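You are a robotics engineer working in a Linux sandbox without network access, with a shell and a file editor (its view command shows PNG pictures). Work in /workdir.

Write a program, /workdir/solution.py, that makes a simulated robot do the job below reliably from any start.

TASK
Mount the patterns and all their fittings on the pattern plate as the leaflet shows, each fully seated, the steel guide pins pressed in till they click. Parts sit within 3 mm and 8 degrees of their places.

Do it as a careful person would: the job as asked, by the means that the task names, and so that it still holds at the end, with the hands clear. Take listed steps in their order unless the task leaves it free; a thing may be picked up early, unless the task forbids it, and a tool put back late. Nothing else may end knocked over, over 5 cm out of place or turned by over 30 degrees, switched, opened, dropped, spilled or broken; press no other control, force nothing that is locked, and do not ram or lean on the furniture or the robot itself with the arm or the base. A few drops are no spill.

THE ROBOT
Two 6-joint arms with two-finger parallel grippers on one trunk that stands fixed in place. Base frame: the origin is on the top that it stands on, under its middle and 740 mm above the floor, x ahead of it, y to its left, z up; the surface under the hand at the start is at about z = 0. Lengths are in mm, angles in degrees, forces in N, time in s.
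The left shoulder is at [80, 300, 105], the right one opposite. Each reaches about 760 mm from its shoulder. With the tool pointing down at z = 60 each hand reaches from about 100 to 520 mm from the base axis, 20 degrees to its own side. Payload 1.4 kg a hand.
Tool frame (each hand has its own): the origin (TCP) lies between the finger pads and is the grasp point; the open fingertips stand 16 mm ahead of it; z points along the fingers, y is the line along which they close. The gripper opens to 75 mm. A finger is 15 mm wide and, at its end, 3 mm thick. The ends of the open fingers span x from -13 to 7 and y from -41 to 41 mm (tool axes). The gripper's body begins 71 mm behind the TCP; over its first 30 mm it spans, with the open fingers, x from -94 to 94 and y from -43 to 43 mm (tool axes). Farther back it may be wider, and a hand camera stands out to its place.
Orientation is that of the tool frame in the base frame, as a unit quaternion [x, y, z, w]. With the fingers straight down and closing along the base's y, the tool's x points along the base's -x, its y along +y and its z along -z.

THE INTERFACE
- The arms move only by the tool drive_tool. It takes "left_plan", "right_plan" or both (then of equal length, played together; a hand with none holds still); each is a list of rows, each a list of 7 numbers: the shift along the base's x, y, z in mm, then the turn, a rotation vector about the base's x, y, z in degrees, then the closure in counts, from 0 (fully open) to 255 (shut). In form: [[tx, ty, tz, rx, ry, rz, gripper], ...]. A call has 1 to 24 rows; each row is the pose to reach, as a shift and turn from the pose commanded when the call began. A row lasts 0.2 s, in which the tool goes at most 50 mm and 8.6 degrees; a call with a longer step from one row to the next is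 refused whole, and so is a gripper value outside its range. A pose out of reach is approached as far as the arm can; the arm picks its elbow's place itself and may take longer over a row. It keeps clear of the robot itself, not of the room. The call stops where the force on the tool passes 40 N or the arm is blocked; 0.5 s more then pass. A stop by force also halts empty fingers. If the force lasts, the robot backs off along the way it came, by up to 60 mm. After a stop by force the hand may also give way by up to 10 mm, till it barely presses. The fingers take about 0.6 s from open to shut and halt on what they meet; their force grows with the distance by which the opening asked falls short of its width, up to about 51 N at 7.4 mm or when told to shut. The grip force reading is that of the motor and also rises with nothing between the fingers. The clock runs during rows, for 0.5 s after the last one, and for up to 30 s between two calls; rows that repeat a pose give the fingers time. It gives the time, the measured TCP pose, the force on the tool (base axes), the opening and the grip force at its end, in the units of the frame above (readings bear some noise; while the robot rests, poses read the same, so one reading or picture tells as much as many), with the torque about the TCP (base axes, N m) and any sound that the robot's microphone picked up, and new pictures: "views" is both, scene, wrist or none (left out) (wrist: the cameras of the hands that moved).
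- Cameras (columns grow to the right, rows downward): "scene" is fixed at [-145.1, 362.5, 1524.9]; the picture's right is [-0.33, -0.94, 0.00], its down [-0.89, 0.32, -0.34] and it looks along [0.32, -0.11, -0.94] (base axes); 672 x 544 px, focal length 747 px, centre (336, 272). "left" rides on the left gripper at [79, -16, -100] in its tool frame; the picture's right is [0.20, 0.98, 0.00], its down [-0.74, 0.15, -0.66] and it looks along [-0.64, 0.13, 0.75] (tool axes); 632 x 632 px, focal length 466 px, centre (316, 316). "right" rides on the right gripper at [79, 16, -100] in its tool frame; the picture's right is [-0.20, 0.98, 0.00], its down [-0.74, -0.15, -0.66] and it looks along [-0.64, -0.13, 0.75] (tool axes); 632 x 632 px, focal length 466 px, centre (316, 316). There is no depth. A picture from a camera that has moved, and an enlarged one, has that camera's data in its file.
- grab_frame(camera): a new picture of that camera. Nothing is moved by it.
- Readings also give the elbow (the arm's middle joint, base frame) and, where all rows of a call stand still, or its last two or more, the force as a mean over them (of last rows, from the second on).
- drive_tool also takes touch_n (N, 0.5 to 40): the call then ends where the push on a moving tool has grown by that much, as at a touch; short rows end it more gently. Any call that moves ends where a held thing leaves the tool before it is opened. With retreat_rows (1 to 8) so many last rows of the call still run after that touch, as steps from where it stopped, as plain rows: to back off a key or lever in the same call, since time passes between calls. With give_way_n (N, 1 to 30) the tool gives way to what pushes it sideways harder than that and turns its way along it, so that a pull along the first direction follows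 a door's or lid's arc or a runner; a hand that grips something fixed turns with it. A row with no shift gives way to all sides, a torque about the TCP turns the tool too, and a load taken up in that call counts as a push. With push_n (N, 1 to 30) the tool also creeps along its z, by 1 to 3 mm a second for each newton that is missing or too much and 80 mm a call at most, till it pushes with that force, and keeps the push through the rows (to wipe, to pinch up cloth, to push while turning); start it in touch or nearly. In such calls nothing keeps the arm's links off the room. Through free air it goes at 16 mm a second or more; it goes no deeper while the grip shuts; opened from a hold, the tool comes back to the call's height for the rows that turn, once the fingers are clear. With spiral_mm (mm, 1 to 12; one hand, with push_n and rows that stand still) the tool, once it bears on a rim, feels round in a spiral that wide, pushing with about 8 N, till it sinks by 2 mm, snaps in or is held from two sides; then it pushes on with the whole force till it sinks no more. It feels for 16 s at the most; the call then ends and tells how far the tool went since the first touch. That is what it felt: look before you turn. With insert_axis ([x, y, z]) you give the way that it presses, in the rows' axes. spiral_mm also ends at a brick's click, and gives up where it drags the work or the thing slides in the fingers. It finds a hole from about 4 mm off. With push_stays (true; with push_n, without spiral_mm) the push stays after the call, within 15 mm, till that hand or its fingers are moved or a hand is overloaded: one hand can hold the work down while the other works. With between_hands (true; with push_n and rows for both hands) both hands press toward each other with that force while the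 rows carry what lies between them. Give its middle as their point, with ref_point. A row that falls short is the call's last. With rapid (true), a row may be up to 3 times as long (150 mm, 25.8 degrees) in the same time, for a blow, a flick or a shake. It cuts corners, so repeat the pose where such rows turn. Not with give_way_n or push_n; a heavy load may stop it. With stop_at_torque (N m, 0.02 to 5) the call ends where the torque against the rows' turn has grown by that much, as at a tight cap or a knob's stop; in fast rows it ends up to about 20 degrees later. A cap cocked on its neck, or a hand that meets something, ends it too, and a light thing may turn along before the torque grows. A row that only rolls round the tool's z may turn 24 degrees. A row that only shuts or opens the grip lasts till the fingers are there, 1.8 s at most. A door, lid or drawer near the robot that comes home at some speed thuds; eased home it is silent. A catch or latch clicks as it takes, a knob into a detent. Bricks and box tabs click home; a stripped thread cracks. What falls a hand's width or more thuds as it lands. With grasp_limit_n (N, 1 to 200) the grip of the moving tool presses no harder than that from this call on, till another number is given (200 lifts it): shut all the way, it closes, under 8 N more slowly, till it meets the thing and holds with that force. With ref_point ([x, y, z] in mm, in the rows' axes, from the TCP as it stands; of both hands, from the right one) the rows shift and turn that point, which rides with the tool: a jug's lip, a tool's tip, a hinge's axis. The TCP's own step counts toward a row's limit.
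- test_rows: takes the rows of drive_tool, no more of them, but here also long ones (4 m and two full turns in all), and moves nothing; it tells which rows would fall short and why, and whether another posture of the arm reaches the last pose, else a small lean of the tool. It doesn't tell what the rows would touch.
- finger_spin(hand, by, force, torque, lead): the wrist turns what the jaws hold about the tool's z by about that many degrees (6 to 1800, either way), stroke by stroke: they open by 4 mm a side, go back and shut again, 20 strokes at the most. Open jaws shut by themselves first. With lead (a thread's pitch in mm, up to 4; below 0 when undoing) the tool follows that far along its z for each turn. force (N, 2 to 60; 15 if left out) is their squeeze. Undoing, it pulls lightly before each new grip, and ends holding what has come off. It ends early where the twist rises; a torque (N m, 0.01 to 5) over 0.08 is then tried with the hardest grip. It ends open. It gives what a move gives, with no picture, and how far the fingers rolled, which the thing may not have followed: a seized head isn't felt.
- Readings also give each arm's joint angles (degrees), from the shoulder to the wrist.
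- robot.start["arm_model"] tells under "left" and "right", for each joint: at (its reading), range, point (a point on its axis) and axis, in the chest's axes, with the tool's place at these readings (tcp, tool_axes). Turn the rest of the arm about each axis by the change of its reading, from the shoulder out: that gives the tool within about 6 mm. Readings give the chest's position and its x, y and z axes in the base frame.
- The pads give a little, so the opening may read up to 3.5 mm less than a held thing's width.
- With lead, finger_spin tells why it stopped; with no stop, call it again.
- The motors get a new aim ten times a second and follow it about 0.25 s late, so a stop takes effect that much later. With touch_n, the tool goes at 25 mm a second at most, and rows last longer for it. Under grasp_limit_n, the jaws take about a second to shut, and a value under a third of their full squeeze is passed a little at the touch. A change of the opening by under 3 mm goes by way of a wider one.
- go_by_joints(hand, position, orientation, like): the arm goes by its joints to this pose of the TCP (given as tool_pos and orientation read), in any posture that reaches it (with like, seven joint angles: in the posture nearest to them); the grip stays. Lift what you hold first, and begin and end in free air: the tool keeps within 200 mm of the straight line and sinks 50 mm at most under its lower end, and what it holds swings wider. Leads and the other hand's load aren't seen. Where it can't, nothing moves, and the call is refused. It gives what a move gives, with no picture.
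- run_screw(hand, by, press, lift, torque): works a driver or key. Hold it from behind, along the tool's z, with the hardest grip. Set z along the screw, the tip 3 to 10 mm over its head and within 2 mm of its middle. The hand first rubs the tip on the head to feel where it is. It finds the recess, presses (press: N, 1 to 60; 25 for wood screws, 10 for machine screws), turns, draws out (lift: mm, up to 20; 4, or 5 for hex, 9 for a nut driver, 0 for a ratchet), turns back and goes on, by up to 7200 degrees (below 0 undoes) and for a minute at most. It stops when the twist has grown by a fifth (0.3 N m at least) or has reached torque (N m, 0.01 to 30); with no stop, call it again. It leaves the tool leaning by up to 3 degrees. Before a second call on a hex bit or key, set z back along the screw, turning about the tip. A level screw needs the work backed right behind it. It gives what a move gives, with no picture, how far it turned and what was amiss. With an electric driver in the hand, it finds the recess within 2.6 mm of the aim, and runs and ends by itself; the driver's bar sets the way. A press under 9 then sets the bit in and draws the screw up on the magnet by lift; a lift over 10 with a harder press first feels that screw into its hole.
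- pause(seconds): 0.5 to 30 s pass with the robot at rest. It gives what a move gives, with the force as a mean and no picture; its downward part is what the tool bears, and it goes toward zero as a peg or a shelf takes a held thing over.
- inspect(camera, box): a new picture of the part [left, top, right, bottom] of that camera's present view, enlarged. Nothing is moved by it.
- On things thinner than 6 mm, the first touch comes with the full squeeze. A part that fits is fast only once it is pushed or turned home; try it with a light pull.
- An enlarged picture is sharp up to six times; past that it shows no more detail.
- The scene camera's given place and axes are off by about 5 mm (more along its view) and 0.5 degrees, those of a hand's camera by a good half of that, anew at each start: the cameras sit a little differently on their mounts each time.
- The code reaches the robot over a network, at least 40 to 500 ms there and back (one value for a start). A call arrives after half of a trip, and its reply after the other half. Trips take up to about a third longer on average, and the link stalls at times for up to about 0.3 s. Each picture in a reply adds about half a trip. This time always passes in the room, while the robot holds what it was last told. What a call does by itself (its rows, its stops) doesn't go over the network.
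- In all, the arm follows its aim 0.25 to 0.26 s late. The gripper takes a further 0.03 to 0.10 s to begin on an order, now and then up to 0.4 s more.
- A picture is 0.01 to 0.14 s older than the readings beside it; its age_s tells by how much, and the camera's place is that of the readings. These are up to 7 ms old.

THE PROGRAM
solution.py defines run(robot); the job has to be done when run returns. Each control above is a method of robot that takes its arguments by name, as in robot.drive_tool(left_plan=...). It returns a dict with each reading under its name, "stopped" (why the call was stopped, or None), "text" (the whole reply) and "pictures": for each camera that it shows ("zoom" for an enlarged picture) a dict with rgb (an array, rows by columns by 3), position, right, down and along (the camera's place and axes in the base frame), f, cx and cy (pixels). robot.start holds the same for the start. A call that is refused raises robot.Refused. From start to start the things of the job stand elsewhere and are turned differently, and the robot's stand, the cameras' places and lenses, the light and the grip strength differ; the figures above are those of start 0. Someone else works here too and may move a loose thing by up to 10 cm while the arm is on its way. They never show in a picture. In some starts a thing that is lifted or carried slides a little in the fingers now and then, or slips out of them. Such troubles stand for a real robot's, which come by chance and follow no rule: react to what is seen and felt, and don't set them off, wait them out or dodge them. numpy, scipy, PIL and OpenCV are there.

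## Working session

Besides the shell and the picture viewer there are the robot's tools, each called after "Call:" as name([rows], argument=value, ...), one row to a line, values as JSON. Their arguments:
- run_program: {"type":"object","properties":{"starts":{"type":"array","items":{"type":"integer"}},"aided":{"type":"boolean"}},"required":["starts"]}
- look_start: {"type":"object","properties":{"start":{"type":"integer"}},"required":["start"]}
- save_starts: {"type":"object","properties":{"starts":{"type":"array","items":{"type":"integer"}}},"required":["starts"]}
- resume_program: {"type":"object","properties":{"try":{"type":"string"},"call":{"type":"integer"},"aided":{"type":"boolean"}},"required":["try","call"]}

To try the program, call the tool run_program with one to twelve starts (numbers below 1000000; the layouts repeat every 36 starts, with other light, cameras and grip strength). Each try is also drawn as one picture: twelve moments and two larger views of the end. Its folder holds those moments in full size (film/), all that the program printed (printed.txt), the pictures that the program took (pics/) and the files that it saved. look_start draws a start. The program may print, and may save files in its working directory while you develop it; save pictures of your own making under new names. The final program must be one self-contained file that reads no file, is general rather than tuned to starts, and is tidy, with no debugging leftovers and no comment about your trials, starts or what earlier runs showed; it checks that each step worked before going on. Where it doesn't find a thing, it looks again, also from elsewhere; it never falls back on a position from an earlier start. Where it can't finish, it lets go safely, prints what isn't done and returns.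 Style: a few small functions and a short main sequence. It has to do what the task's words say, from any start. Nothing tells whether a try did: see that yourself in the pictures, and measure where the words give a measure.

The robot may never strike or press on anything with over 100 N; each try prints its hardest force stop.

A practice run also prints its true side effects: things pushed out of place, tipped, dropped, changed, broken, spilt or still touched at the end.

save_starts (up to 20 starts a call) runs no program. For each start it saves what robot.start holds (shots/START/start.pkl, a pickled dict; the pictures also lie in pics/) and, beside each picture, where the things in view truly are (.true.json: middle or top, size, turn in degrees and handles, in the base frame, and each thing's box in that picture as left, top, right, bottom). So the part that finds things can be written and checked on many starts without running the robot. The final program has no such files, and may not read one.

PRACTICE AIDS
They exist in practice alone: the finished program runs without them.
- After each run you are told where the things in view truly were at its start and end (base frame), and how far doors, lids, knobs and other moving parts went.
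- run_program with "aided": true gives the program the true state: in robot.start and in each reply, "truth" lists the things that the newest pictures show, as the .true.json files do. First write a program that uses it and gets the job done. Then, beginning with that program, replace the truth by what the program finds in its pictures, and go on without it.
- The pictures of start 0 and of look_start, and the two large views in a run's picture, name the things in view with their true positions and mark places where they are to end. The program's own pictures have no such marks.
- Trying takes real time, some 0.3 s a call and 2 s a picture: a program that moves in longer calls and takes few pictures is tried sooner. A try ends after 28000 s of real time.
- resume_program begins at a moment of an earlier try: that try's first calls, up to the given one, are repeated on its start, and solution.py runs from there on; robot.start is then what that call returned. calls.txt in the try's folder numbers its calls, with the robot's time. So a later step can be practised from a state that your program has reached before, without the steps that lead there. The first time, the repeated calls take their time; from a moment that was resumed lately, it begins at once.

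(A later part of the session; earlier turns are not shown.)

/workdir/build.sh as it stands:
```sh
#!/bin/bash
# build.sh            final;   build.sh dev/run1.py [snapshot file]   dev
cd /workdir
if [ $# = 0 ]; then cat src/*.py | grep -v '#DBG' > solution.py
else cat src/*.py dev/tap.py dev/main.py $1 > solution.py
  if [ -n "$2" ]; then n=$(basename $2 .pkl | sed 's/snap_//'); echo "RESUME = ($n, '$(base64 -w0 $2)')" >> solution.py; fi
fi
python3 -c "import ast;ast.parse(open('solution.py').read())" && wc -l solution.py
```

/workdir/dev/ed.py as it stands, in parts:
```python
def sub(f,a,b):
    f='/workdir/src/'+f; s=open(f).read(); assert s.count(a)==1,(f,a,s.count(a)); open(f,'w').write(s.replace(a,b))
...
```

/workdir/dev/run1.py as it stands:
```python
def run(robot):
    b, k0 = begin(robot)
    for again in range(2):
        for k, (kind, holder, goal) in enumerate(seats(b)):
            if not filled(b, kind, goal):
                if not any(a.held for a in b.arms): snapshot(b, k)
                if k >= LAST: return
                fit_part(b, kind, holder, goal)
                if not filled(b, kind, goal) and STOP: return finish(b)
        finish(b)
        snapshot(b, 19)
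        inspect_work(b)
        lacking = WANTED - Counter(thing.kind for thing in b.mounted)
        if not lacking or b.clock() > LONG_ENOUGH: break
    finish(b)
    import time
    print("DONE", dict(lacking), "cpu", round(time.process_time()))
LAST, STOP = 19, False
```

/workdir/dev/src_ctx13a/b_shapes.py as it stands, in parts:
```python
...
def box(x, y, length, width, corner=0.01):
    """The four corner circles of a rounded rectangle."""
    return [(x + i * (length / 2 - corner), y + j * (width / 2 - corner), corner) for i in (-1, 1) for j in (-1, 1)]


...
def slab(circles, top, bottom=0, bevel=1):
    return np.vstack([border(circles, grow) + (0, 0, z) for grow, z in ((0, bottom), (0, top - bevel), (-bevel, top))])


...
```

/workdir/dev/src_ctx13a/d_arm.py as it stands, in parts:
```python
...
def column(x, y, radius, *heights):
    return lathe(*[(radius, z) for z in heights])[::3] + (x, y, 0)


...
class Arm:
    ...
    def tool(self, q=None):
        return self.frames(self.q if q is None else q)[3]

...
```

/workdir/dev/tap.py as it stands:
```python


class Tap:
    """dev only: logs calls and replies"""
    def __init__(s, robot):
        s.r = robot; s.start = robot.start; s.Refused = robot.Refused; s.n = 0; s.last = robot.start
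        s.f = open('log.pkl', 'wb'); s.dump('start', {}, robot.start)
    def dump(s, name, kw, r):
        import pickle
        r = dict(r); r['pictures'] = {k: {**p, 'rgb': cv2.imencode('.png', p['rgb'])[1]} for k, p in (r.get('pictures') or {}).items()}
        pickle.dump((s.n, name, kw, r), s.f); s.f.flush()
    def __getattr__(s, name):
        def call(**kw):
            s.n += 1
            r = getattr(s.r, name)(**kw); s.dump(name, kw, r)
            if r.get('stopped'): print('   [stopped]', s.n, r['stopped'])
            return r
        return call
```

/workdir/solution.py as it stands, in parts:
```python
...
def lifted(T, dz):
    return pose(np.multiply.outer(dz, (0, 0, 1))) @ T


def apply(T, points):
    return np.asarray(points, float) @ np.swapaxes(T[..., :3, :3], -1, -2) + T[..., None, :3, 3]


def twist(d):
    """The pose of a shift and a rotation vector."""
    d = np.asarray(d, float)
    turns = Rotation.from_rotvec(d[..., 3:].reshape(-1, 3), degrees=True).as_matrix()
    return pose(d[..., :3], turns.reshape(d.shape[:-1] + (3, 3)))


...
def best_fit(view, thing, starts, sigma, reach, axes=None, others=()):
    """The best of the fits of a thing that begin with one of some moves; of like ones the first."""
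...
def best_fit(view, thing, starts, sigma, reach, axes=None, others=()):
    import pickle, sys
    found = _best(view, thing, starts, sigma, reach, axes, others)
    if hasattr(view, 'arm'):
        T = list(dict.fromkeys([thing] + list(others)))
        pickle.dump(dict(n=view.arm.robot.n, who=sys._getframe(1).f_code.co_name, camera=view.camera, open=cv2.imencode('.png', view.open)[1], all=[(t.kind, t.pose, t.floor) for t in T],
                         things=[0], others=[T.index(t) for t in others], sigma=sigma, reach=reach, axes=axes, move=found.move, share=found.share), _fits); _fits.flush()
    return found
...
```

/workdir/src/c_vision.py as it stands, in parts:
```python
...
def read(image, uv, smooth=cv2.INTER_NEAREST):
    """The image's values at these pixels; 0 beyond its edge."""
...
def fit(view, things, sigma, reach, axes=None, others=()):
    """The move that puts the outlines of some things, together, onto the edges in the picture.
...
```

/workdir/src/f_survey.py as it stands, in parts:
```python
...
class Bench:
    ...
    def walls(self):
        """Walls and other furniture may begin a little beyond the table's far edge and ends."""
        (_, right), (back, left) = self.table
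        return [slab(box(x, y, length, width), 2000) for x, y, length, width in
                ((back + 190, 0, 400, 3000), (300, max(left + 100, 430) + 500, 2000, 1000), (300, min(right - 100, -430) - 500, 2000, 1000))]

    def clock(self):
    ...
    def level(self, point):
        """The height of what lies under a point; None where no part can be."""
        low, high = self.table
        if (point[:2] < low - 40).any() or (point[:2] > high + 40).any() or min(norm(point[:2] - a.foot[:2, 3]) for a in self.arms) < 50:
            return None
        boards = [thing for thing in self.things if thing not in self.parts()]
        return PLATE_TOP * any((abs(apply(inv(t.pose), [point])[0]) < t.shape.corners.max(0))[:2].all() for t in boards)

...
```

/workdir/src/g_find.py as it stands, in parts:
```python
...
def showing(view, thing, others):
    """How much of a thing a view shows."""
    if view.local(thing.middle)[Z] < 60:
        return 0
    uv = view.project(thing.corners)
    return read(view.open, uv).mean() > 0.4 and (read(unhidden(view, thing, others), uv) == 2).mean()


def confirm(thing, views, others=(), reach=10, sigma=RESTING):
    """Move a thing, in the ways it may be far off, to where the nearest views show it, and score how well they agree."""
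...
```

```bash
cd /workdir && sed 's/LAST, STOP = 19/LAST, STOP = 0/' dev/run1.py > dev/run0.py && ./build.sh dev/run0.py && awk 'length>135 && !/#DBG/ {print FILENAME":"FNR":"$0}' src/*.py
```

```text
2221 solution.py
src/d_arm.py:120:        return [*(apply(upper, column(0, 0, 46, z, z + 58)) for z in range(-45, 300, 58)), apply(fore, column(-35, 0, 62, -35, 40, 115, 190, 270)),
src/e_room.py:37:            marks = [(floor, s, s[:, Z].max() + rise + 0.99) for s in self.solids] + [(ceiling, s, s[:, Z].min() - margin) for s in self.hanging]
src/f_survey.py:54:                ((back + 190, 0, 400, 3000), (300, max(left + 100, 430) + 500, 2000, 1000), (300, min(right - 100, -430) - 500, 2000, 1000))]
src/f_survey.py:82:        if (point[:2] < low - 40).any() or (point[:2] > high + 40).any() or min(norm(point[:2] - a.foot[:2, 3]) for a in self.arms) < 50:
src/g_find.py:85:    fits = [fit(view, [thing], sigma, reach, others=others) for view in islice((v for v in nearest if showing(v, thing, others) > 0.7), 4)]
src/g_find.py:141:            tries = [confirm(replace(thing, pose=shift @ thing.pose), [view], others, reach) for shift, reach in zip(shifts, (16, 7, 12, 12))]
src/h_plan.py:92:        alike = unsure & (abs(way[0] - way[0, k]).max(1) < 4.5 + spare) & ((folds < folds[k] + 0.5) if fine else (folds > folds[k] - 1))
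src/h_plan.py:116:    shunned = sum(4 * k * np.exp(-norm((q - setting) / (8, 8, 12, 15, 15, 30), axis=1) ** 2 / k) for k, setting in enumerate(arm.shunned, 1))
src/h_plan.py:164:    taking, placing = ({arm: effort(arm, rooms[arm], thing, T, options, ask=True) for arm in rooms} for T in (thing.pose, lifted(goal, 2)))
src/i_handle.py:69:    return arm.proof and best_fit(view, arm.held, [arm.tool() @ arm.hold @ inv(arm.held.pose)], [0.1] * 6, 2, others=bench.things).share > 0.6
src/i_handle.py:150:        [(3.5, 2.5, 14.5, 4, -4, 0), (3.5, 2.5, 7, 4, -4, 0), (3.5, -3.5, 5, 4, -4, 0), (3.5, 0, 3, 0, -2.7, 0), (-4.5, 0, 1.5, 0, -1.5, 0)]) @ inv(arm.hold)
```

Call:
run_program(starts=[56,57])

```text
start 56: the program ran to its end; ended at 505 s after 200 calls; force stops 0; side effects: none; picture: runs/050_start56/film.png
truly, at the start (base frame, mm): flange pattern middle [166.0, 450.0, 17.0], turned -51.0 degrees; wheel pattern middle [438.0, 293.0, 16.0], turned -155.0 degrees; bearing pattern middle [-34.0, 212.0, 25.0], turned 15.0 degrees; lever pattern middle [470.0, 502.0, 16.0], turned 92.0 degrees; sprue base middle [560.0, -136.0, 13.0], turned 1.0 degrees; runner bar middle [29.0, 499.0, 12.0], turned 28.0 degrees; runner bar middle [370.0, 582.0, 12.0], turned -55.0 degrees; gate block middle [445.0, -72.0, 9.0], turned -135.0 degrees; gate block middle [363.0, -437.0, 9.0], turned 50.0 degrees; gate block middle [227.0, -167.0, 9.0], turned -92.0 degrees; gate block middle [412.0, 40.0, 9.0], turned 99.0 degrees; core print middle [339.0, -369.0, 16.0], turned 7.0 degrees; core print middle [242.0, -123.0, 16.0], turned 24.0 degrees; riser pin middle [462.0, -13.0, 31.0], turned -143.0 degrees; riser pin middle [-19.0, -259.0, 31.0], turned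 -153.0 degrees; sprue pin middle [369.0, -153.0, 41.0], turned -94.0 degrees
truly, at the end (base frame, mm): flange pattern middle [166.0, 450.0, 17.0], turned -51.0 degrees; wheel pattern middle [438.0, 293.0, 16.0], turned -155.0 degrees; bearing pattern middle [-34.0, 212.0, 25.0], turned 15.0 degrees; lever pattern middle [470.0, 502.0, 16.0], turned 92.0 degrees; sprue base middle [560.0, -136.0, 13.0], turned 1.0 degrees; runner bar middle [29.0, 499.0, 12.0], turned 28.0 degrees; runner bar middle [370.0, 582.0, 12.0], turned -55.0 degrees; gate block middle [445.0, -72.0, 9.0], turned -135.0 degrees; gate block middle [363.0, -437.0, 9.0], turned 50.0 degrees; gate block middle [227.0, -167.0, 9.0], turned -92.0 degrees; gate block middle [412.0, 40.0, 9.0], turned 99.0 degrees; core print middle [339.0, -369.0, 16.0], turned 7.0 degrees; core print middle [38.0, 94.0, 16.0], turned -103.0 degrees; core print middle [242.0, -123.0, 16.0], turned 24.0 degrees; riser pin middle [462.0, -13.0, 31.0], turned -143.0 degrees; riser pin middle [-19.0, -259.0, 31.0], turned -153.0 degrees
SOUGHT [248. 118.] 0.35891235
SURVEY Counter({'left': 10, 'right': 10}) [256.8 121.9] [522. 186.] 3.5132236
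survey 200 80 Counter() [('runner bar', 0.67)]

start 57: the program ran to its end; ended at 259 s after 111 calls; force stops 0; side effects: none; picture: runs/050_start57/film.png
truly, at the start (base frame, mm): flange pattern middle [140.0, 103.0, 17.0], turned -57.0 degrees; wheel pattern middle [348.0, 217.0, 16.0], turned 101.0 degrees; bearing pattern middle [456.0, 196.0, 25.0], turned -131.0 degrees; lever pattern middle [632.0, 136.0, 16.0], turned -18.0 degrees; sprue base middle [400.0, -620.0, 13.0], turned 97.0 degrees; runner bar middle [337.0, 368.0, 12.0], turned -86.0 degrees; runner bar middle [602.0, 341.0, 12.0], turned -167.0 degrees; gate block middle [196.0, -474.0, 9.0], turned -138.0 degrees; gate block middle [490.0, -176.0, 9.0], turned 167.0 degrees; gate block middle [483.0, -373.0, 9.0], turned -49.0 degrees; core print middle [293.0, -332.0, 16.0], turned 99.0 degrees; core print middle [217.0, -403.0, 16.0], turned -148.0 degrees; core print middle [91.0, -91.0, 16.0], turned -16.0 degrees; riser pin middle [223.0, -305.0, 31.0], turned 67.0 degrees; riser pin middle [501.0, -231.0, 31.0], turned 86.0 degrees; sprue pin middle [559.0, -435.0, 12.0], turned 91.0 degrees
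truly, at the end (base frame, mm): flange pattern middle [140.0, 103.0, 17.0], turned -57.0 degrees; bearing pattern middle [456.0, 196.0, 25.0], turned -131.0 degrees; lever pattern middle [632.0, 136.0, 16.0], turned -18.0 degrees; sprue base middle [400.0, -620.0, 13.0], turned 97.0 degrees; runner bar middle [337.0, 368.0, 12.0], turned -86.0 degrees; runner bar middle [602.0, 341.0, 12.0], turned -167.0 degrees; gate block middle [196.0, -474.0, 9.0], turned -138.0 degrees; gate block middle [162.0, -86.0, 9.0], turned -114.0 degrees; gate block middle [490.0, -176.0, 9.0], turned 167.0 degrees; gate block middle [483.0, -373.0, 9.0], turned -49.0 degrees; core print middle [293.0, -332.0, 16.0], turned 99.0 degrees; core print middle [217.0, -403.0, 16.0], turned -148.0 degrees; core print middle [91.0, -91.0, 16.0], turned -16.0 degrees; riser pin middle [223.0, -305.0, 31.0], turned 67.0 degrees; riser pin middle [501.0, -231.0, 31.0], turned 86.0 degrees; sprue pin middle [559.0, -435.0, 12.0], turned 91.0 degrees
SURVEY Counter({'left': 10, 'right': 10}) [341.6 -75.4] [ 572. -134.] 2.7887254
survey 111 47 Counter() [('core print', 0.67), ('gate block', 0.65)]
```

```bash
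cd /workdir && cat > /tmp/e.py <<'E'
exec(open('/workdir/dev/ed.py').read())
sub('e_room.py','''            marks = [(floor, s, s[:, Z].max() + rise + 0.99) for s in self.solids] + [(ceiling, s, s[:, Z].min() - margin) for s in self.hanging]
''','''            marks = [(floor, s, s[:, Z].max() + rise + 0.99) for s in self.solids]
            marks += [(ceiling, s, s[:, Z].min() - margin) for s in self.hanging]
''')
sub('f_survey.py','''        return [slab(box(x, y, length, width), 2000) for x, y, length, width in
                ((back + 190, 0, 400, 3000), (300, max(left + 100, 430) + 500, 2000, 1000), (300, min(right - 100, -430) - 500, 2000, 1000))]
''','''        ends = [box(300, y, 2000, 1000) for y in (max(left + 100, 430) + 500, min(right - 100, -430) - 500)]
        return [slab(outline, 2000) for outline in [box(back + 190, 0, 400, 3000), *ends]]
''')
sub('f_survey.py','''        low, high = self.table
        if (point[:2] < low - 40).any() or (point[:2] > high + 40).any() or min(norm(point[:2] - a.foot[:2, 3]) for a in self.arms) < 50:
''','''        (low, high), place = self.table, point[:2]
        if (place < low - 40).any() or (place > high + 40).any() or min(norm(place - a.foot[:2, 3]) for a in self.arms) < 50:
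''')
sub('g_find.py','''    fits = [fit(view, [thing], sigma, reach, others=others) for view in islice((v for v in nearest if showing(v, thing, others) > 0.7), 4)]
''','''    clear = islice((view for view in nearest if showing(view, thing, others) > 0.7), 4)
    fits = [fit(view, [thing], sigma, reach, others=others) for view in clear]
''')
sub('g_find.py','''            tries = [confirm(replace(thing, pose=shift @ thing.pose), [view], others, reach) for shift, reach in zip(shifts, (16, 7, 12, 12))]
''','''            tries = [confirm(replace(thing, pose=shift @ thing.pose), [view], others, reach)
                     for shift, reach in zip(shifts, (16, 7, 12, 12))]
''')
E
python3 /tmp/e.py; sed -n 112,123p src/d_arm.py; echo ...; sed -n '88,93p;114,118p;162,166p' src/h_plan.py; echo ...; sed -n '66,70p;144,152p' src/i_handle.py; sed -n 1,25p src/a_geom.py
```

```text
    def rows(self, path, opening=None):
        closure = np.clip(3.4 * (WIDE_OPEN - (opening or self.opening)), 0, 255)
        return {self.name + "_plan": np.c_[gap(links(self.aim)[3], links(path)[3]), np.full(len(path), closure)].tolist()}

    def solids(self, q):
        """Rough solids round the arm, for what it hides and what it may bump; all but the last four are its upper arm."""
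        upper, fore, wrist, tool = self.frames(q)
        return [*(apply(upper, column(0, 0, 46, z, z + 58)) for z in range(-45, 300, 58)), apply(fore, column(-35, 0, 62, -35, 40, 115, 190, 270)),
                apply(wrist, column(0, 0, 50, -30, 95)), apply(tool, column(-44, 0, 36, -200, -95)),
                apply(tool, column(88, -18 * self.side, 20, -132, -96))]

...
    sure, answers = np.where(unsure, np.inf, cost), []
    while unsure.any() and cost[unsure].min() < sure.min() + 4 and sum(answers) < 8 and len(answers) < 120:
        k = np.where(unsure, cost, np.inf).argmin()
        answers.append(fine := arm.may_fold(way[::-1, k], spare, openings[k]))
        alike = unsure & (abs(way[0] - way[0, k]).max(1) < 4.5 + spare) & ((folds < folds[k] + 0.5) if fine else (folds > folds[k] - 1))
        sure[alike], unsure[alike] = cost[alike] if fine else np.inf, False
    lean = np.degrees(np.arccos(-tools[:, Z, Z].clip(-1, 1)))
    cramped = (1 - arm.leeway(way).min(0) / (20, 20, 35, 15, 25, 18, 30, 10)).clip(0) ** 2 @ (4, 4, 5, 4, 4, 4, 8, 4)
    shunned = sum(4 * k * np.exp(-norm((q - setting) / (8, 8, 12, 15, 15, 30), axis=1) ** 2 / k) for k, setting in enumerate(arm.shunned, 1))
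    leaning = (lean / (18 if thing.kind == "guide pin" else 30)) ** 2 + (q[:, 4] / 50) ** 2 + (tools[:, Z, Y] / 0.15) ** 2
    total = np.nan_to_num(tight + cramped + shunned + leaning, nan=np.inf, posinf=np.inf)
    """The next move that brings a thing to its goal, or to where it can be taken anew."""
    rooms, options = {arm: bench.room(arm, thing) for arm in bench.arms}, grasps(thing.kind)
    taking, placing = ({arm: effort(arm, rooms[arm], thing, T, options, ask=True) for arm in rooms} for T in (thing.pose, lifted(goal, 2)))
    if min(cost.min() for cost in placing.values()) == np.inf:
        raise Failure("no hand can get at its seat")
...
def unmoved(bench, view):
    """Whether the held thing has been seen before, and much of its outline is still in the same place."""
    arm = view.arm
    return arm.proof and best_fit(view, arm.held, [arm.tool() @ arm.hold @ inv(arm.held.pose)], [0.1] * 6, 2, others=bench.things).share > 0.6



def slide_in(arm, T):
    """Dip a corner of a runner bar's free end into the groove, lay the bar down, and push it in till its eye drops."""
    seat = T @ arm.hold
    over, dipped, swept, laid, pushed = seat @ twist(
        [(3.5, 2.5, 14.5, 4, -4, 0), (3.5, 2.5, 7, 4, -4, 0), (3.5, -3.5, 5, 4, -4, 0), (3.5, 0, 3, 0, -2.7, 0), (-4.5, 0, 1.5, 0, -1.5, 0)]) @ inv(arm.hold)
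    arm.settle(over, 0.8, 2)
    for step in (dipped, swept, *(arm.pressing(step, seat[:3, 3], 1.2) for step in (laid, pushed))):
"""Mount the patterns and their fittings on the pattern plate, in the leaflet's order.

Lengths are in mm and angles in degrees. A pose is a 4 x 4 matrix; joints are
(yaw, shoulder, elbow, wrist pitch, wrist swing, roll).
"""
from collections import Counter
from contextlib import suppress
from dataclasses import dataclass, replace
from functools import cache, cached_property
from itertools import chain, islice, product

import cv2
import numpy as np
from numpy.linalg import inv, norm
from scipy.optimize import least_squares
from scipy.spatial import ConvexHull
from scipy.spatial.transform import Rotation

# ---------------------------------------------------------------- geometry

X, Y, Z = 0, 1, 2


def rot(axis, degrees):
    """Rotation matrices about one axis, for any array of angles."""
```

```bash
cd /workdir && cat > /tmp/e.py <<'E'
exec(open('/workdir/dev/ed.py').read())
sub('d_arm.py','''range(-45, 300, 58)), apply(fore, column(-35, 0, 62, -35, 40, 115, 190, 270)),
                apply(wrist, column(0, 0, 50, -30, 95)), apply(tool, column(-44, 0, 36, -200, -95)),
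                apply(tool, column(88, -18 * self.side, 20, -132, -96))]''','''range(-45, 300, 58)),
                apply(fore, column(-35, 0, 62, -35, 40, 115, 190, 270)), apply(wrist, column(0, 0, 50, -30, 95)),
                apply(tool, column(-44, 0, 36, -200, -95)), apply(tool, column(88, -18 * self.side, 20, -132, -96))]''')
sub('h_plan.py','''        alike = unsure & (abs(way[0] - way[0, k]).max(1) < 4.5 + spare) & ((folds < folds[k] + 0.5) if fine else (folds > folds[k] - 1))
''','''        implied = (folds < folds[k] + 0.5) if fine else (folds > folds[k] - 1)
        alike = unsure & implied & (abs(way[0] - way[0, k]).max(1) < 4.5 + spare)
''')
sub('h_plan.py','''axis=1) ** 2 / k) for k, setting in enumerate(arm.shunned, 1))''','''axis=1) ** 2 / k)
                  for k, setting in enumerate(arm.shunned, 1))''')
sub('h_plan.py','''for arm in rooms} for T in (thing.pose, lifted(goal, 2)))''','''for arm in rooms}
                       for T in (thing.pose, lifted(goal, 2)))''')
sub('i_handle.py','''    return arm.proof and best_fit(view, arm.held, [arm.tool() @ arm.hold @ inv(arm.held.pose)], [0.1] * 6, 2, others=bench.things).share > 0.6
''','''    carried = arm.tool() @ arm.hold @ inv(arm.held.pose)
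    return arm.proof and best_fit(view, arm.held, [carried], [0.1] * 6, 2, others=bench.things).share > 0.6
''')
sub('i_handle.py','''    over, dipped, swept, laid, pushed = seat @ twist(
        [(3.5, 2.5, 14.5, 4, -4, 0), (3.5, 2.5, 7, 4, -4, 0), (3.5, -3.5, 5, 4, -4, 0), (3.5, 0, 3, 0, -2.7, 0), (-4.5, 0, 1.5, 0, -1.5, 0)]) @ inv(arm.hold)
''','''    offsets = [(3.5, 2.5, 14.5, 4, -4, 0), (3.5, 2.5, 7, 4, -4, 0), (3.5, -3.5, 5, 4, -4, 0),
               (3.5, 0, 3, 0, -2.7, 0), (-4.5, 0, 1.5, 0, -1.5, 0)]
    over, dipped, swept, laid, pushed = seat @ twist(offsets) @ inv(arm.hold)
''')
E
python3 /tmp/e.py; grep -n 'unmoved' src/*.py; ./build.sh && python3 -m pyflakes solution.py 2>&1 | head; grep -n 'print\|open(\|truth' solution.py; grep -n '#' solution.py | cut -c1-170; cat src/i_handle.py | grep -v '#DBG'
```

```text
src/i_handle.py:66:def unmoved(bench, view):
src/i_handle.py:83:        if slid.share > max(found.share + 0.15, 0.7) and slid.count > found.count + 6 and not unmoved(bench, view):
2104 solution.py
python3.13: No module named pyflakes
203:    "core print": pin("black", 6.2, (11.5, 11), (10.5, 30), (9.5, 31)),
222:WANTED = Counter(kind for kind, *_ in RECESSES) + Counter({"core print": 3, "sprue pin": 1, "riser pin": 2, "guide pin": 2})
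1501:    "core print": [(0, 22, (13, 16, 19), ALL_ROUND, (0, -4, 4))],
1932:PIN_HOLDERS = [("core print", ("flange pattern", "wheel pattern", "lever pattern")), ("sprue pin", ("sprue base",)),
2056:    print(f"A {kind} could not be mounted: {'; '.join(troubles) or 'it stayed out of reach'}.")
2081:            print(f"The hands are not yet clear: {failure}.")
2102:            print(f"The work was interrupted: {error}.")
2104:    print("Not mounted: " + ", ".join(bench.lacking().elements()) if bench.lacking() else "All parts are mounted.")
19:# ---------------------------------------------------------------- geometry
73:# -------------------------------------------------------------- kinematics
110:# ------------------------------------------------------------------ shapes
157:    solids: list  # convex point sets, the foot at z = 0
158:    hole: tuple = None  # x, z and radius of the mouth of its hole
159:    symmetry: int = 360  # the least turn after which it looks the same; 0 if it is round
160:    peg: float = 0  # the length of its peg, if it is a pin
215:# Where the parts of leaflet steps 2 to 4 lie on the plate: x, y and turn.
281:    floor: float = -10  # what lies below this height is sunk into something
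314:# ------------------------------------------------------------------ vision
383:    points: np.ndarray  # in the thing's own frame
384:    outward: np.ndarray  # in the picture
385:    coloured: np.ndarray  # whether the thing's colour ends there
470:    count: int  # points of the outline that lie on an edge in the picture
471:    misses: int  # points that should do so, but don't
472:    spread: np.ndarray  # covariance of shift and turn
580:# -------------------------------------------------------------------- arms
582:STIFFNESS = np.array([1.4, 1.4, 1.4, 0.175, 0.175, 0.175])  # of the joints, in N m per degree
583:TREMBLE = np.array([0.5, 1.2, -1.7, 1.1, 0.6, 0.6])  # a swing of the aim that breaks their friction
586:SAFE_FOLD, MOST_FOLD = 163, 188  # between these, the hand may or may not meet its own arm
622:        self.shunned = []  # joint settings of moves that have not worked
630:        self.held = None  # the thing in the hand
631:        self.taken = self.hold = np.eye(4)  # its pose in the tool frame: as it was taken, and as last seen
632:        self.proof = 0  # on how many points of its outline that rests
816:# --------------------------------------------------------------- obstacles
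916:# ---------------------------------------------------- calibration and survey
919:UNSEEN = [slab(box(290, 0, 900, 1900), 100)]  # room for parts that have not been found yet
920:BACKDROP = [slab(box(960 + 0.56 * z, 0, 1000, 1900), z) for z in range(110, 271, 20)]  # and for the leaflet
927:    local: np.ndarray  # the plate's pose in the camera's frame
1144:# ------------------------------------------------------- finding the parts
1147:RESTING = (12, 12, 2, 1.5, 1.5, 12)  # how far a guess at a resting thing may be off
1148:TUMBLED = (5, 5, 5, 8, 8, 8)  # one at a thing that may lie anyhow
1149:STILL = (1, 1, 0.5, 0.3, 0.3, 0.3)  # and a pose that is only being checked
1368:    if best.kind == "gate block":  # it looks the same on each of its long sides
1480:# ---------------------------------------------------------------- planning
1482:PAD = np.array([-2, 0, 10])  # the middle of the fingertips' pads
1485:FROM_THE_PEG = [-135, -120, -105, 105, 120, 135]  # more tilts, for a pin that lies pointing away
1486:ASKEW = (0, -18, 18, -32, 32, -48, 48)  # how far from square the fingers may come at a part
1487:SPARE = 14  # by how much the fingers open beyond what they take
1490:# Where a part may be taken, the best first: x of the place, width, heights of the fingertips, headings of the hand,
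1491:# shifts along the heading.
1511:    tool: np.ndarray  # the tool's pose in the part's frame
1512:    hold: np.ndarray  # the same once the fingers, if they came askew, have squared the part
1514:    width: np.ndarray  # NaN if it isn't known
1517:    family: np.ndarray  # the same for grasps that the part's symmetry makes alike
1552:    stuck = 6 * abs(tools[:, Z, Y]) + 8 * (thing.pose[Z, Z] < -0.5) * (abs(tilt) < 25)  # these could not roll it toward upright
1608:    target: np.ndarray = None  # where the thing goes, if that matters
1647:    if thing.kind in ("gate block", "runner bar"):  # these need a camera that looks down on their seat
1669:# ---------------------------------------------------------------- handling
1672:FEELERS = [(0, 0), (1.2, 0), (-1.2, 0), (0, 1.2), (0, -1.2), (3, 0), (-3, 0)]  # along and across the hand
1928:# -------------------------------------------------------------------- task
1930:PATIENCE = 6  # how often the same thing may go wrong with one part
1931:LONG_ENOUGH = 3900  # seconds after which nothing is tried a second time
2101:        except Exception as error:  # whatever it was, the work goes on from what is known, and the hands end clear


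# ---------------------------------------------------------------- handling

SLIDES = twist([(x, 0, z, 0, turn, 0) for turn, x, z in product((0, -14, 14), (0, -7, 7), (0, 7, -6))])
FEELERS = [(0, 0), (1.2, 0), (-1.2, 0), (0, 1.2), (0, -1.2), (3, 0), (-3, 0)]  # along and across the hand


def hover(bench, arm, poses):
    """Go to the first of some poses that the arm can reach with room to spare."""
    room, load = bench.room(arm, arm.held), arm.held and apply(arm.hold, arm.held.shape.probes)
    q = arm.joints(np.array(poses), 1)
    q[[fold(setting) > SAFE_FOLD and not arm.may_fold(setting[None], 0.5, arm.opening) for setting in q]] = np.nan
    worth = sum(2 * room.admits(arm, q, arm.opening, margin, load) for margin in (3, 10)) + ~np.isnan(q[:, 0]) + (q[:, 2] > 38)
    if not worth.any():
        raise Failure("it is out of reach")
    bench.travel(arm, q[worth.argmax()], room)


def approach(bench, thing, move):
    """Bring the open hand over a thing, and measure where the tool has to go to take it."""
    arm, planned, low = move.arm, thing.pose, hover_height(thing)
    grasp = move.grasp.tool
    over = arm.joints(arm.above(planned @ grasp, low)[None], 0)
    roomy = fold(over) < SAFE_FOLD and bench.room(arm).admits(arm, over, WIDE_OPEN, 6)
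    arm.opening = WIDE_OPEN if roomy else move.grasp.opening
    for heights in ((low + 50, low + 25, low), (low,)):
        hover(bench, arm, [arm.above(thing.pose @ grasp, height) for height in heights])
        view = bench.look(arm)
        observe(bench, view, thing)
        if thing not in bench.things or norm(thing.corners - apply(planned, thing.shape.corners), axis=1).max() > 14:
            raise Failure("it is not where it was")
    found = best_fit(view, thing, sight_shifts(view, thing, (2, 6, -1.5), (5, -5)), (5, 5, 5, 0.5, 0.5, 4), 12, others=bench.things)
    if found.share < 0.4:
        bench.forget(thing, thing.middle)
        raise Failure("it can't be made out")
    return found.move @ thing.pose @ grasp


def take(bench, thing, move):
    arm, grasp, low = move.arm, move.grasp, hover_height(thing)
    T = approach(bench, thing, move)
    arm.opening = grasp.opening
    arm.glide(arm.above(T, low - 25))
    arm.settle(arm.above(T, low - 25), 3)
    arm.glide(arm.above(T, 10))
    arm.settle(T, 1.3)
    arm.taken = arm.hold = inv(arm.tool()) @ T @ inv(grasp.hold)
    arm.grip(0)
    if arm.width < 6 or abs(arm.width - grasp.width + 1) > 3.5:
        let_go(arm, grasp.opening, low)
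        raise Failure("the fingers missed it")
    arm.held, arm.proof, thing.floor = thing, 0, -10
    arm.glide(arm.above(T, 15), arm.above(T, low))
    sight_held(bench, bench.look(arm))


def let_go(arm, opening, height):
    T, arm.held = arm.tool(), None
    arm.grip(min(opening, WIDE_OPEN))
    arm.glide(arm.above(T, 15), arm.above(T, height))


def unmoved(bench, view):
    """Whether the held thing has been seen before, and much of its outline is still in the same place."""
    arm = view.arm
    carried = arm.tool() @ arm.hold @ inv(arm.held.pose)
    return arm.proof and best_fit(view, arm.held, [carried], [0.1] * 6, 2, others=bench.things).share > 0.6


def sight_held(bench, view):
    """Measure how the thing lies in the hand; it may have slid since it was taken."""
    arm, thing = view.arm, view.arm.held
    axes, thing.pose = arm.tool() @ pose(PAD), arm.tool() @ arm.taken
    found = best_fit(view, thing, sight_shifts(view, thing, (0, 3, -3)), (2, 1.5, 2, 1.5, 4, 2), 12, axes, bench.things)
    if found.misses > 5 + found.count / 6:
        slides, turn = (SLIDES[:9], 3) if thing.shape.peg else (SLIDES, 8)
        slid = best_fit(view, thing, axes @ slides @ inv(axes), (4, 2, 4, 2, turn, 4), 16, axes, bench.things)
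        if slid.share > max(found.share + 0.15, 0.7) and slid.count > found.count + 6 and not unmoved(bench, view):
            found, arm.taken, arm.proof = slid, inv(arm.tool()) @ slid.move @ thing.pose, 0
    if found.share > 0.55 and found.count > 0.7 * arm.proof:
        arm.hold, arm.proof = inv(arm.tool()) @ found.move @ thing.pose, max(found.count, arm.proof)
    thing.pose = arm.tool() @ arm.hold
    return found.misses < 15 + 2 * found.count


def sight_assembly(bench, view, point):
    """The move from where the plate and its parts are thought to be to where this view has them, if it does."""
    axes = pose(point)
    found = fit(view, bench.mounted, (8, 8, 5, 1, 1, 1.5), 20, axes, bench.things)
    return found.move if found.share > 0.4 else None


def sight_mounted(bench, view, shift, thing, sigma, reach):
    """Fit a thing on the plate in a view that has the plate moved by shift; its move is told without that shift."""
    others = [replace(t, pose=shift @ t.pose) if t in bench.mounted else t for t in bench.things if t is not thing]
    seen = replace(thing, pose=shift @ thing.pose, floor=thing.floor + (shift @ thing.pose - thing.pose)[Z, 3])
    found = fit(view, [seen], sigma, reach, others=others)
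    return replace(found, move=inv(shift) @ found.move @ shift)


def line_up(bench, arm, target, holder):
    """Look, and work out the tool pose at which the held thing is at its target."""
    view = bench.look(arm)
    if not sight_held(bench, view):
        raise Failure("it can't be made out in the hand")
    shift = sight_assembly(bench, view, target[:3, 3])
    if shift is None:
        raise Failure("the plate can't be made out")
    if holder is not bench.plate:
        found = sight_mounted(bench, view, shift, holder, (0.7, 0.7, 0.3, 0.2, 0.2, 0.5), 5)
        target = found.move @ target if found.share > 0.5 else target
    return shift @ target @ inv(arm.hold)


def seat_depth(thing):
    return thing.shape.peg or PLATE_TOP - RECESS_FLOOR


def clearances(bench, arm, target):
    """How high over its target the held thing just passes its neighbours, and how high it and the hand are well clear of them."""
    room, points = Room([solid for t in bench.mounted for solid in t.solids]), apply(target, arm.held.shape.probes)
    hand = apply(target @ inv(arm.hold), np.vstack(gripper_probes(arm.width)))
    return -room.headroom(points, 3, 0), -room.headroom(np.vstack([points, hand]), 10, 0)


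def press_home(arm, T, point):
    """Push a guide pin ever harder till it clicks."""
    for force in (6, 9, 12, 15, 18, 22, 26):
        arm.creep(arm.pressing(T, point, force), 4, 4, 4)
        clicked = any(sound in str(arm.reply.get("heard")) for sound in ("snap", "click"))
        if clicked or (force > 10 and gap(T, arm.tool())[Z] > 5):
            break
    arm.creep(arm.pressing(T, point, 2), 6, 4, 4)
    if force == 26 and not clicked:
        raise Failure("it does not click")
    return clicked


def slide_in(arm, T):
    """Dip a corner of a runner bar's free end into the groove, lay the bar down, and push it in till its eye drops."""
    seat = T @ arm.hold
    offsets = [(3.5, 2.5, 14.5, 4, -4, 0), (3.5, 2.5, 7, 4, -4, 0), (3.5, -3.5, 5, 4, -4, 0),
               (3.5, 0, 3, 0, -2.7, 0), (-4.5, 0, 1.5, 0, -1.5, 0)]
    over, dipped, swept, laid, pushed = seat @ twist(offsets) @ inv(arm.hold)
    arm.settle(over, 0.8, 2)
    for step in (dipped, swept, *(arm.pressing(step, seat[:3, 3], 1.2) for step in (laid, pushed))):
        arm.creep(step, 12, 12, 3)


def rub(arm, T, way, height):
    """Move a thing that has met a rim to and fro on it, pressing lightly, and on down to a height over T."""
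    stuck = gap(T, arm.tool())[Z]
    for reach, z in zip((3.5, -3.5, 1.5, 0), np.linspace(stuck - 3, min(height, stuck - 4), 4)):
        arm.creep(pose(reach * way + (0, 0, z)) @ T, 10, 10, 3 if reach else 6)


def lower(arm, T, first, last):
    """Bring the tool down by stages from one height over T to another, and tell whether it got there."""
    for height in np.linspace(first, last, 1 + int(np.ceil((first - last) / 7.5))):
        arm.creep(lifted(T, height), 10, 8, 6)
        for way in rot(Z, yaw_of(T)).T[:2]:
            if gap(T, arm.tool())[Z] > height + 2:
                rub(arm, T, way, height)
        if gap(T, arm.tool())[Z] > height + 4:
            return False
    return True


def push_in(arm, T, entry):
    """Try once to put the held thing into its seat, where the tool is at T."""
    thing, point = arm.held, (T @ arm.hold)[:3, 3]
    sliding, catch = thing.kind == "runner bar" and entry < seat_depth(thing) + 2, 8 * (thing.kind == "guide pin")
    if sliding:
        slide_in(arm, T)
    else:
        arm.settle(lifted(T, entry + 2.5), 0.8, 2)
    if not lower(arm, T, 0 if sliding else entry - 4, catch):
        return False
    arm.creep(arm.pressing(T, point, 2), 4, 4, 6)
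    proud = gap(T, arm.tool())[Z]
    return proud < 8.5 and press_home(arm, T, point) if catch else proud < 3.2


def insert(bench, move, holder):
    """Lower the held thing into its seat, feeling round for it if it meets the rim."""
    arm, thing, target = move.arm, move.arm.held, move.target
    entry, clear = clearances(bench, arm, target)
    thing.floor = target[Z, 3] + seat_depth(thing) + 1.5
    hover(bench, arm, [arm.above(target @ inv(arm.hold), clear + extra, clear + 6) for extra in (30, 45, 65, 18, 10)])
    T = line_up(bench, arm, target, holder)
    arm.glide(lifted(T, clear + 6))
    if clear > entry + 4:
        arm.settle(lifted(T, clear + 6), 2)
        T = line_up(bench, arm, target, holder)
        arm.creep(lifted(T, entry + 6), 16, 16, 4)
    for ahead, aside in FEELERS:
        arm.settle(lifted(T, entry + 6), 4)
        T = line_up(bench, arm, target, holder)
        T = pose(rot(Z, yaw_of(T)) @ (ahead, aside, 0)) @ T
        if push_in(arm, T, entry):
            return
        arm.creep(lifted(T, entry + 3), 6, 2, 6)
    raise Failure("it does not go into its seat")


def close_views(bench, arm, thing, count=3):
    """Views of a thing from places that show it well."""
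    room = bench.room(arm)
    stops = viewpoints(arm, room, [thing.middle], 170, 300, 3000)
    stops = stops[np.argsort(norm(stops - arm.q, axis=1))[:40]]
    worth = [showing(arm.blank_view(q), thing, bench.things) for q in stops]
    yield from views_from(bench, arm, room, stops[np.argsort(worth)[::-1][:count]])


def seated(bench, thing, views, needed=1):
    """Whether a thing is in its seat; views are taken until enough of them clearly show it there."""
    errors = []
    for view in views:
        shift = sight_assembly(bench, view, thing.middle)
        found = shift is not None and sight_mounted(bench, view, shift, thing, (3, 3, 3, 2, 2, 2), 16)
        if found and found.count + found.misses > 7:
            off = apply(found.move, thing.corners) - thing.corners
            rise = off[:, Z].max() - min(off[:, Z].min(), 0)
            errors.append(max(rise, norm(off.mean(0)[:2]) - 0.7) if found.share > 0.5 else 6)
            if len(errors) >= needed and np.median(errors) < 1.5:
                return True
    return np.median(errors) < 3 if errors else needed == 1


def mount(bench, move, holder):
    arm, thing = move.arm, move.arm.held
    insert(bench, move, holder)
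    arm.creep(arm.pressing(arm.tool(), move.target[:3, 3], 1), 2, 0, 4)
    thing.pose = move.target
    let_go(arm, move.grasp.width + SPARE, hover_height(thing))
    arm.grip(WIDE_OPEN)
    if not seated(bench, thing, chain([bench.look(arm)], close_views(bench, arm, thing))):
        bench.forget(thing, thing.middle)
        raise Failure("it does not sit in its seat")
    bench.mounted.append(thing)


def set_down(bench, arm, target):
    """Stand the held thing on the table."""
    thing = arm.held
    thing.floor = -10
    hover(bench, arm, [arm.above(target @ inv(arm.hold), height) for height in (HOVER, 60, 80, 30)])
    sight_held(bench, bench.look(arm))
    T = target @ inv(arm.hold)
    arm.glide(arm.above(T, 12))
    arm.settle(arm.above(T, 12), 3)
    for height in (0, -4, -8, -12):
        arm.creep(lifted(T, height), 8)
        if gap(T, arm.tool())[Z] > height + 2.5:
            break
    arm.creep(lifted(arm.tool(), -1), 2, 0, 4)
    thing.pose = target
    let_go(arm, arm.width + SPARE, hover_height(thing))
```

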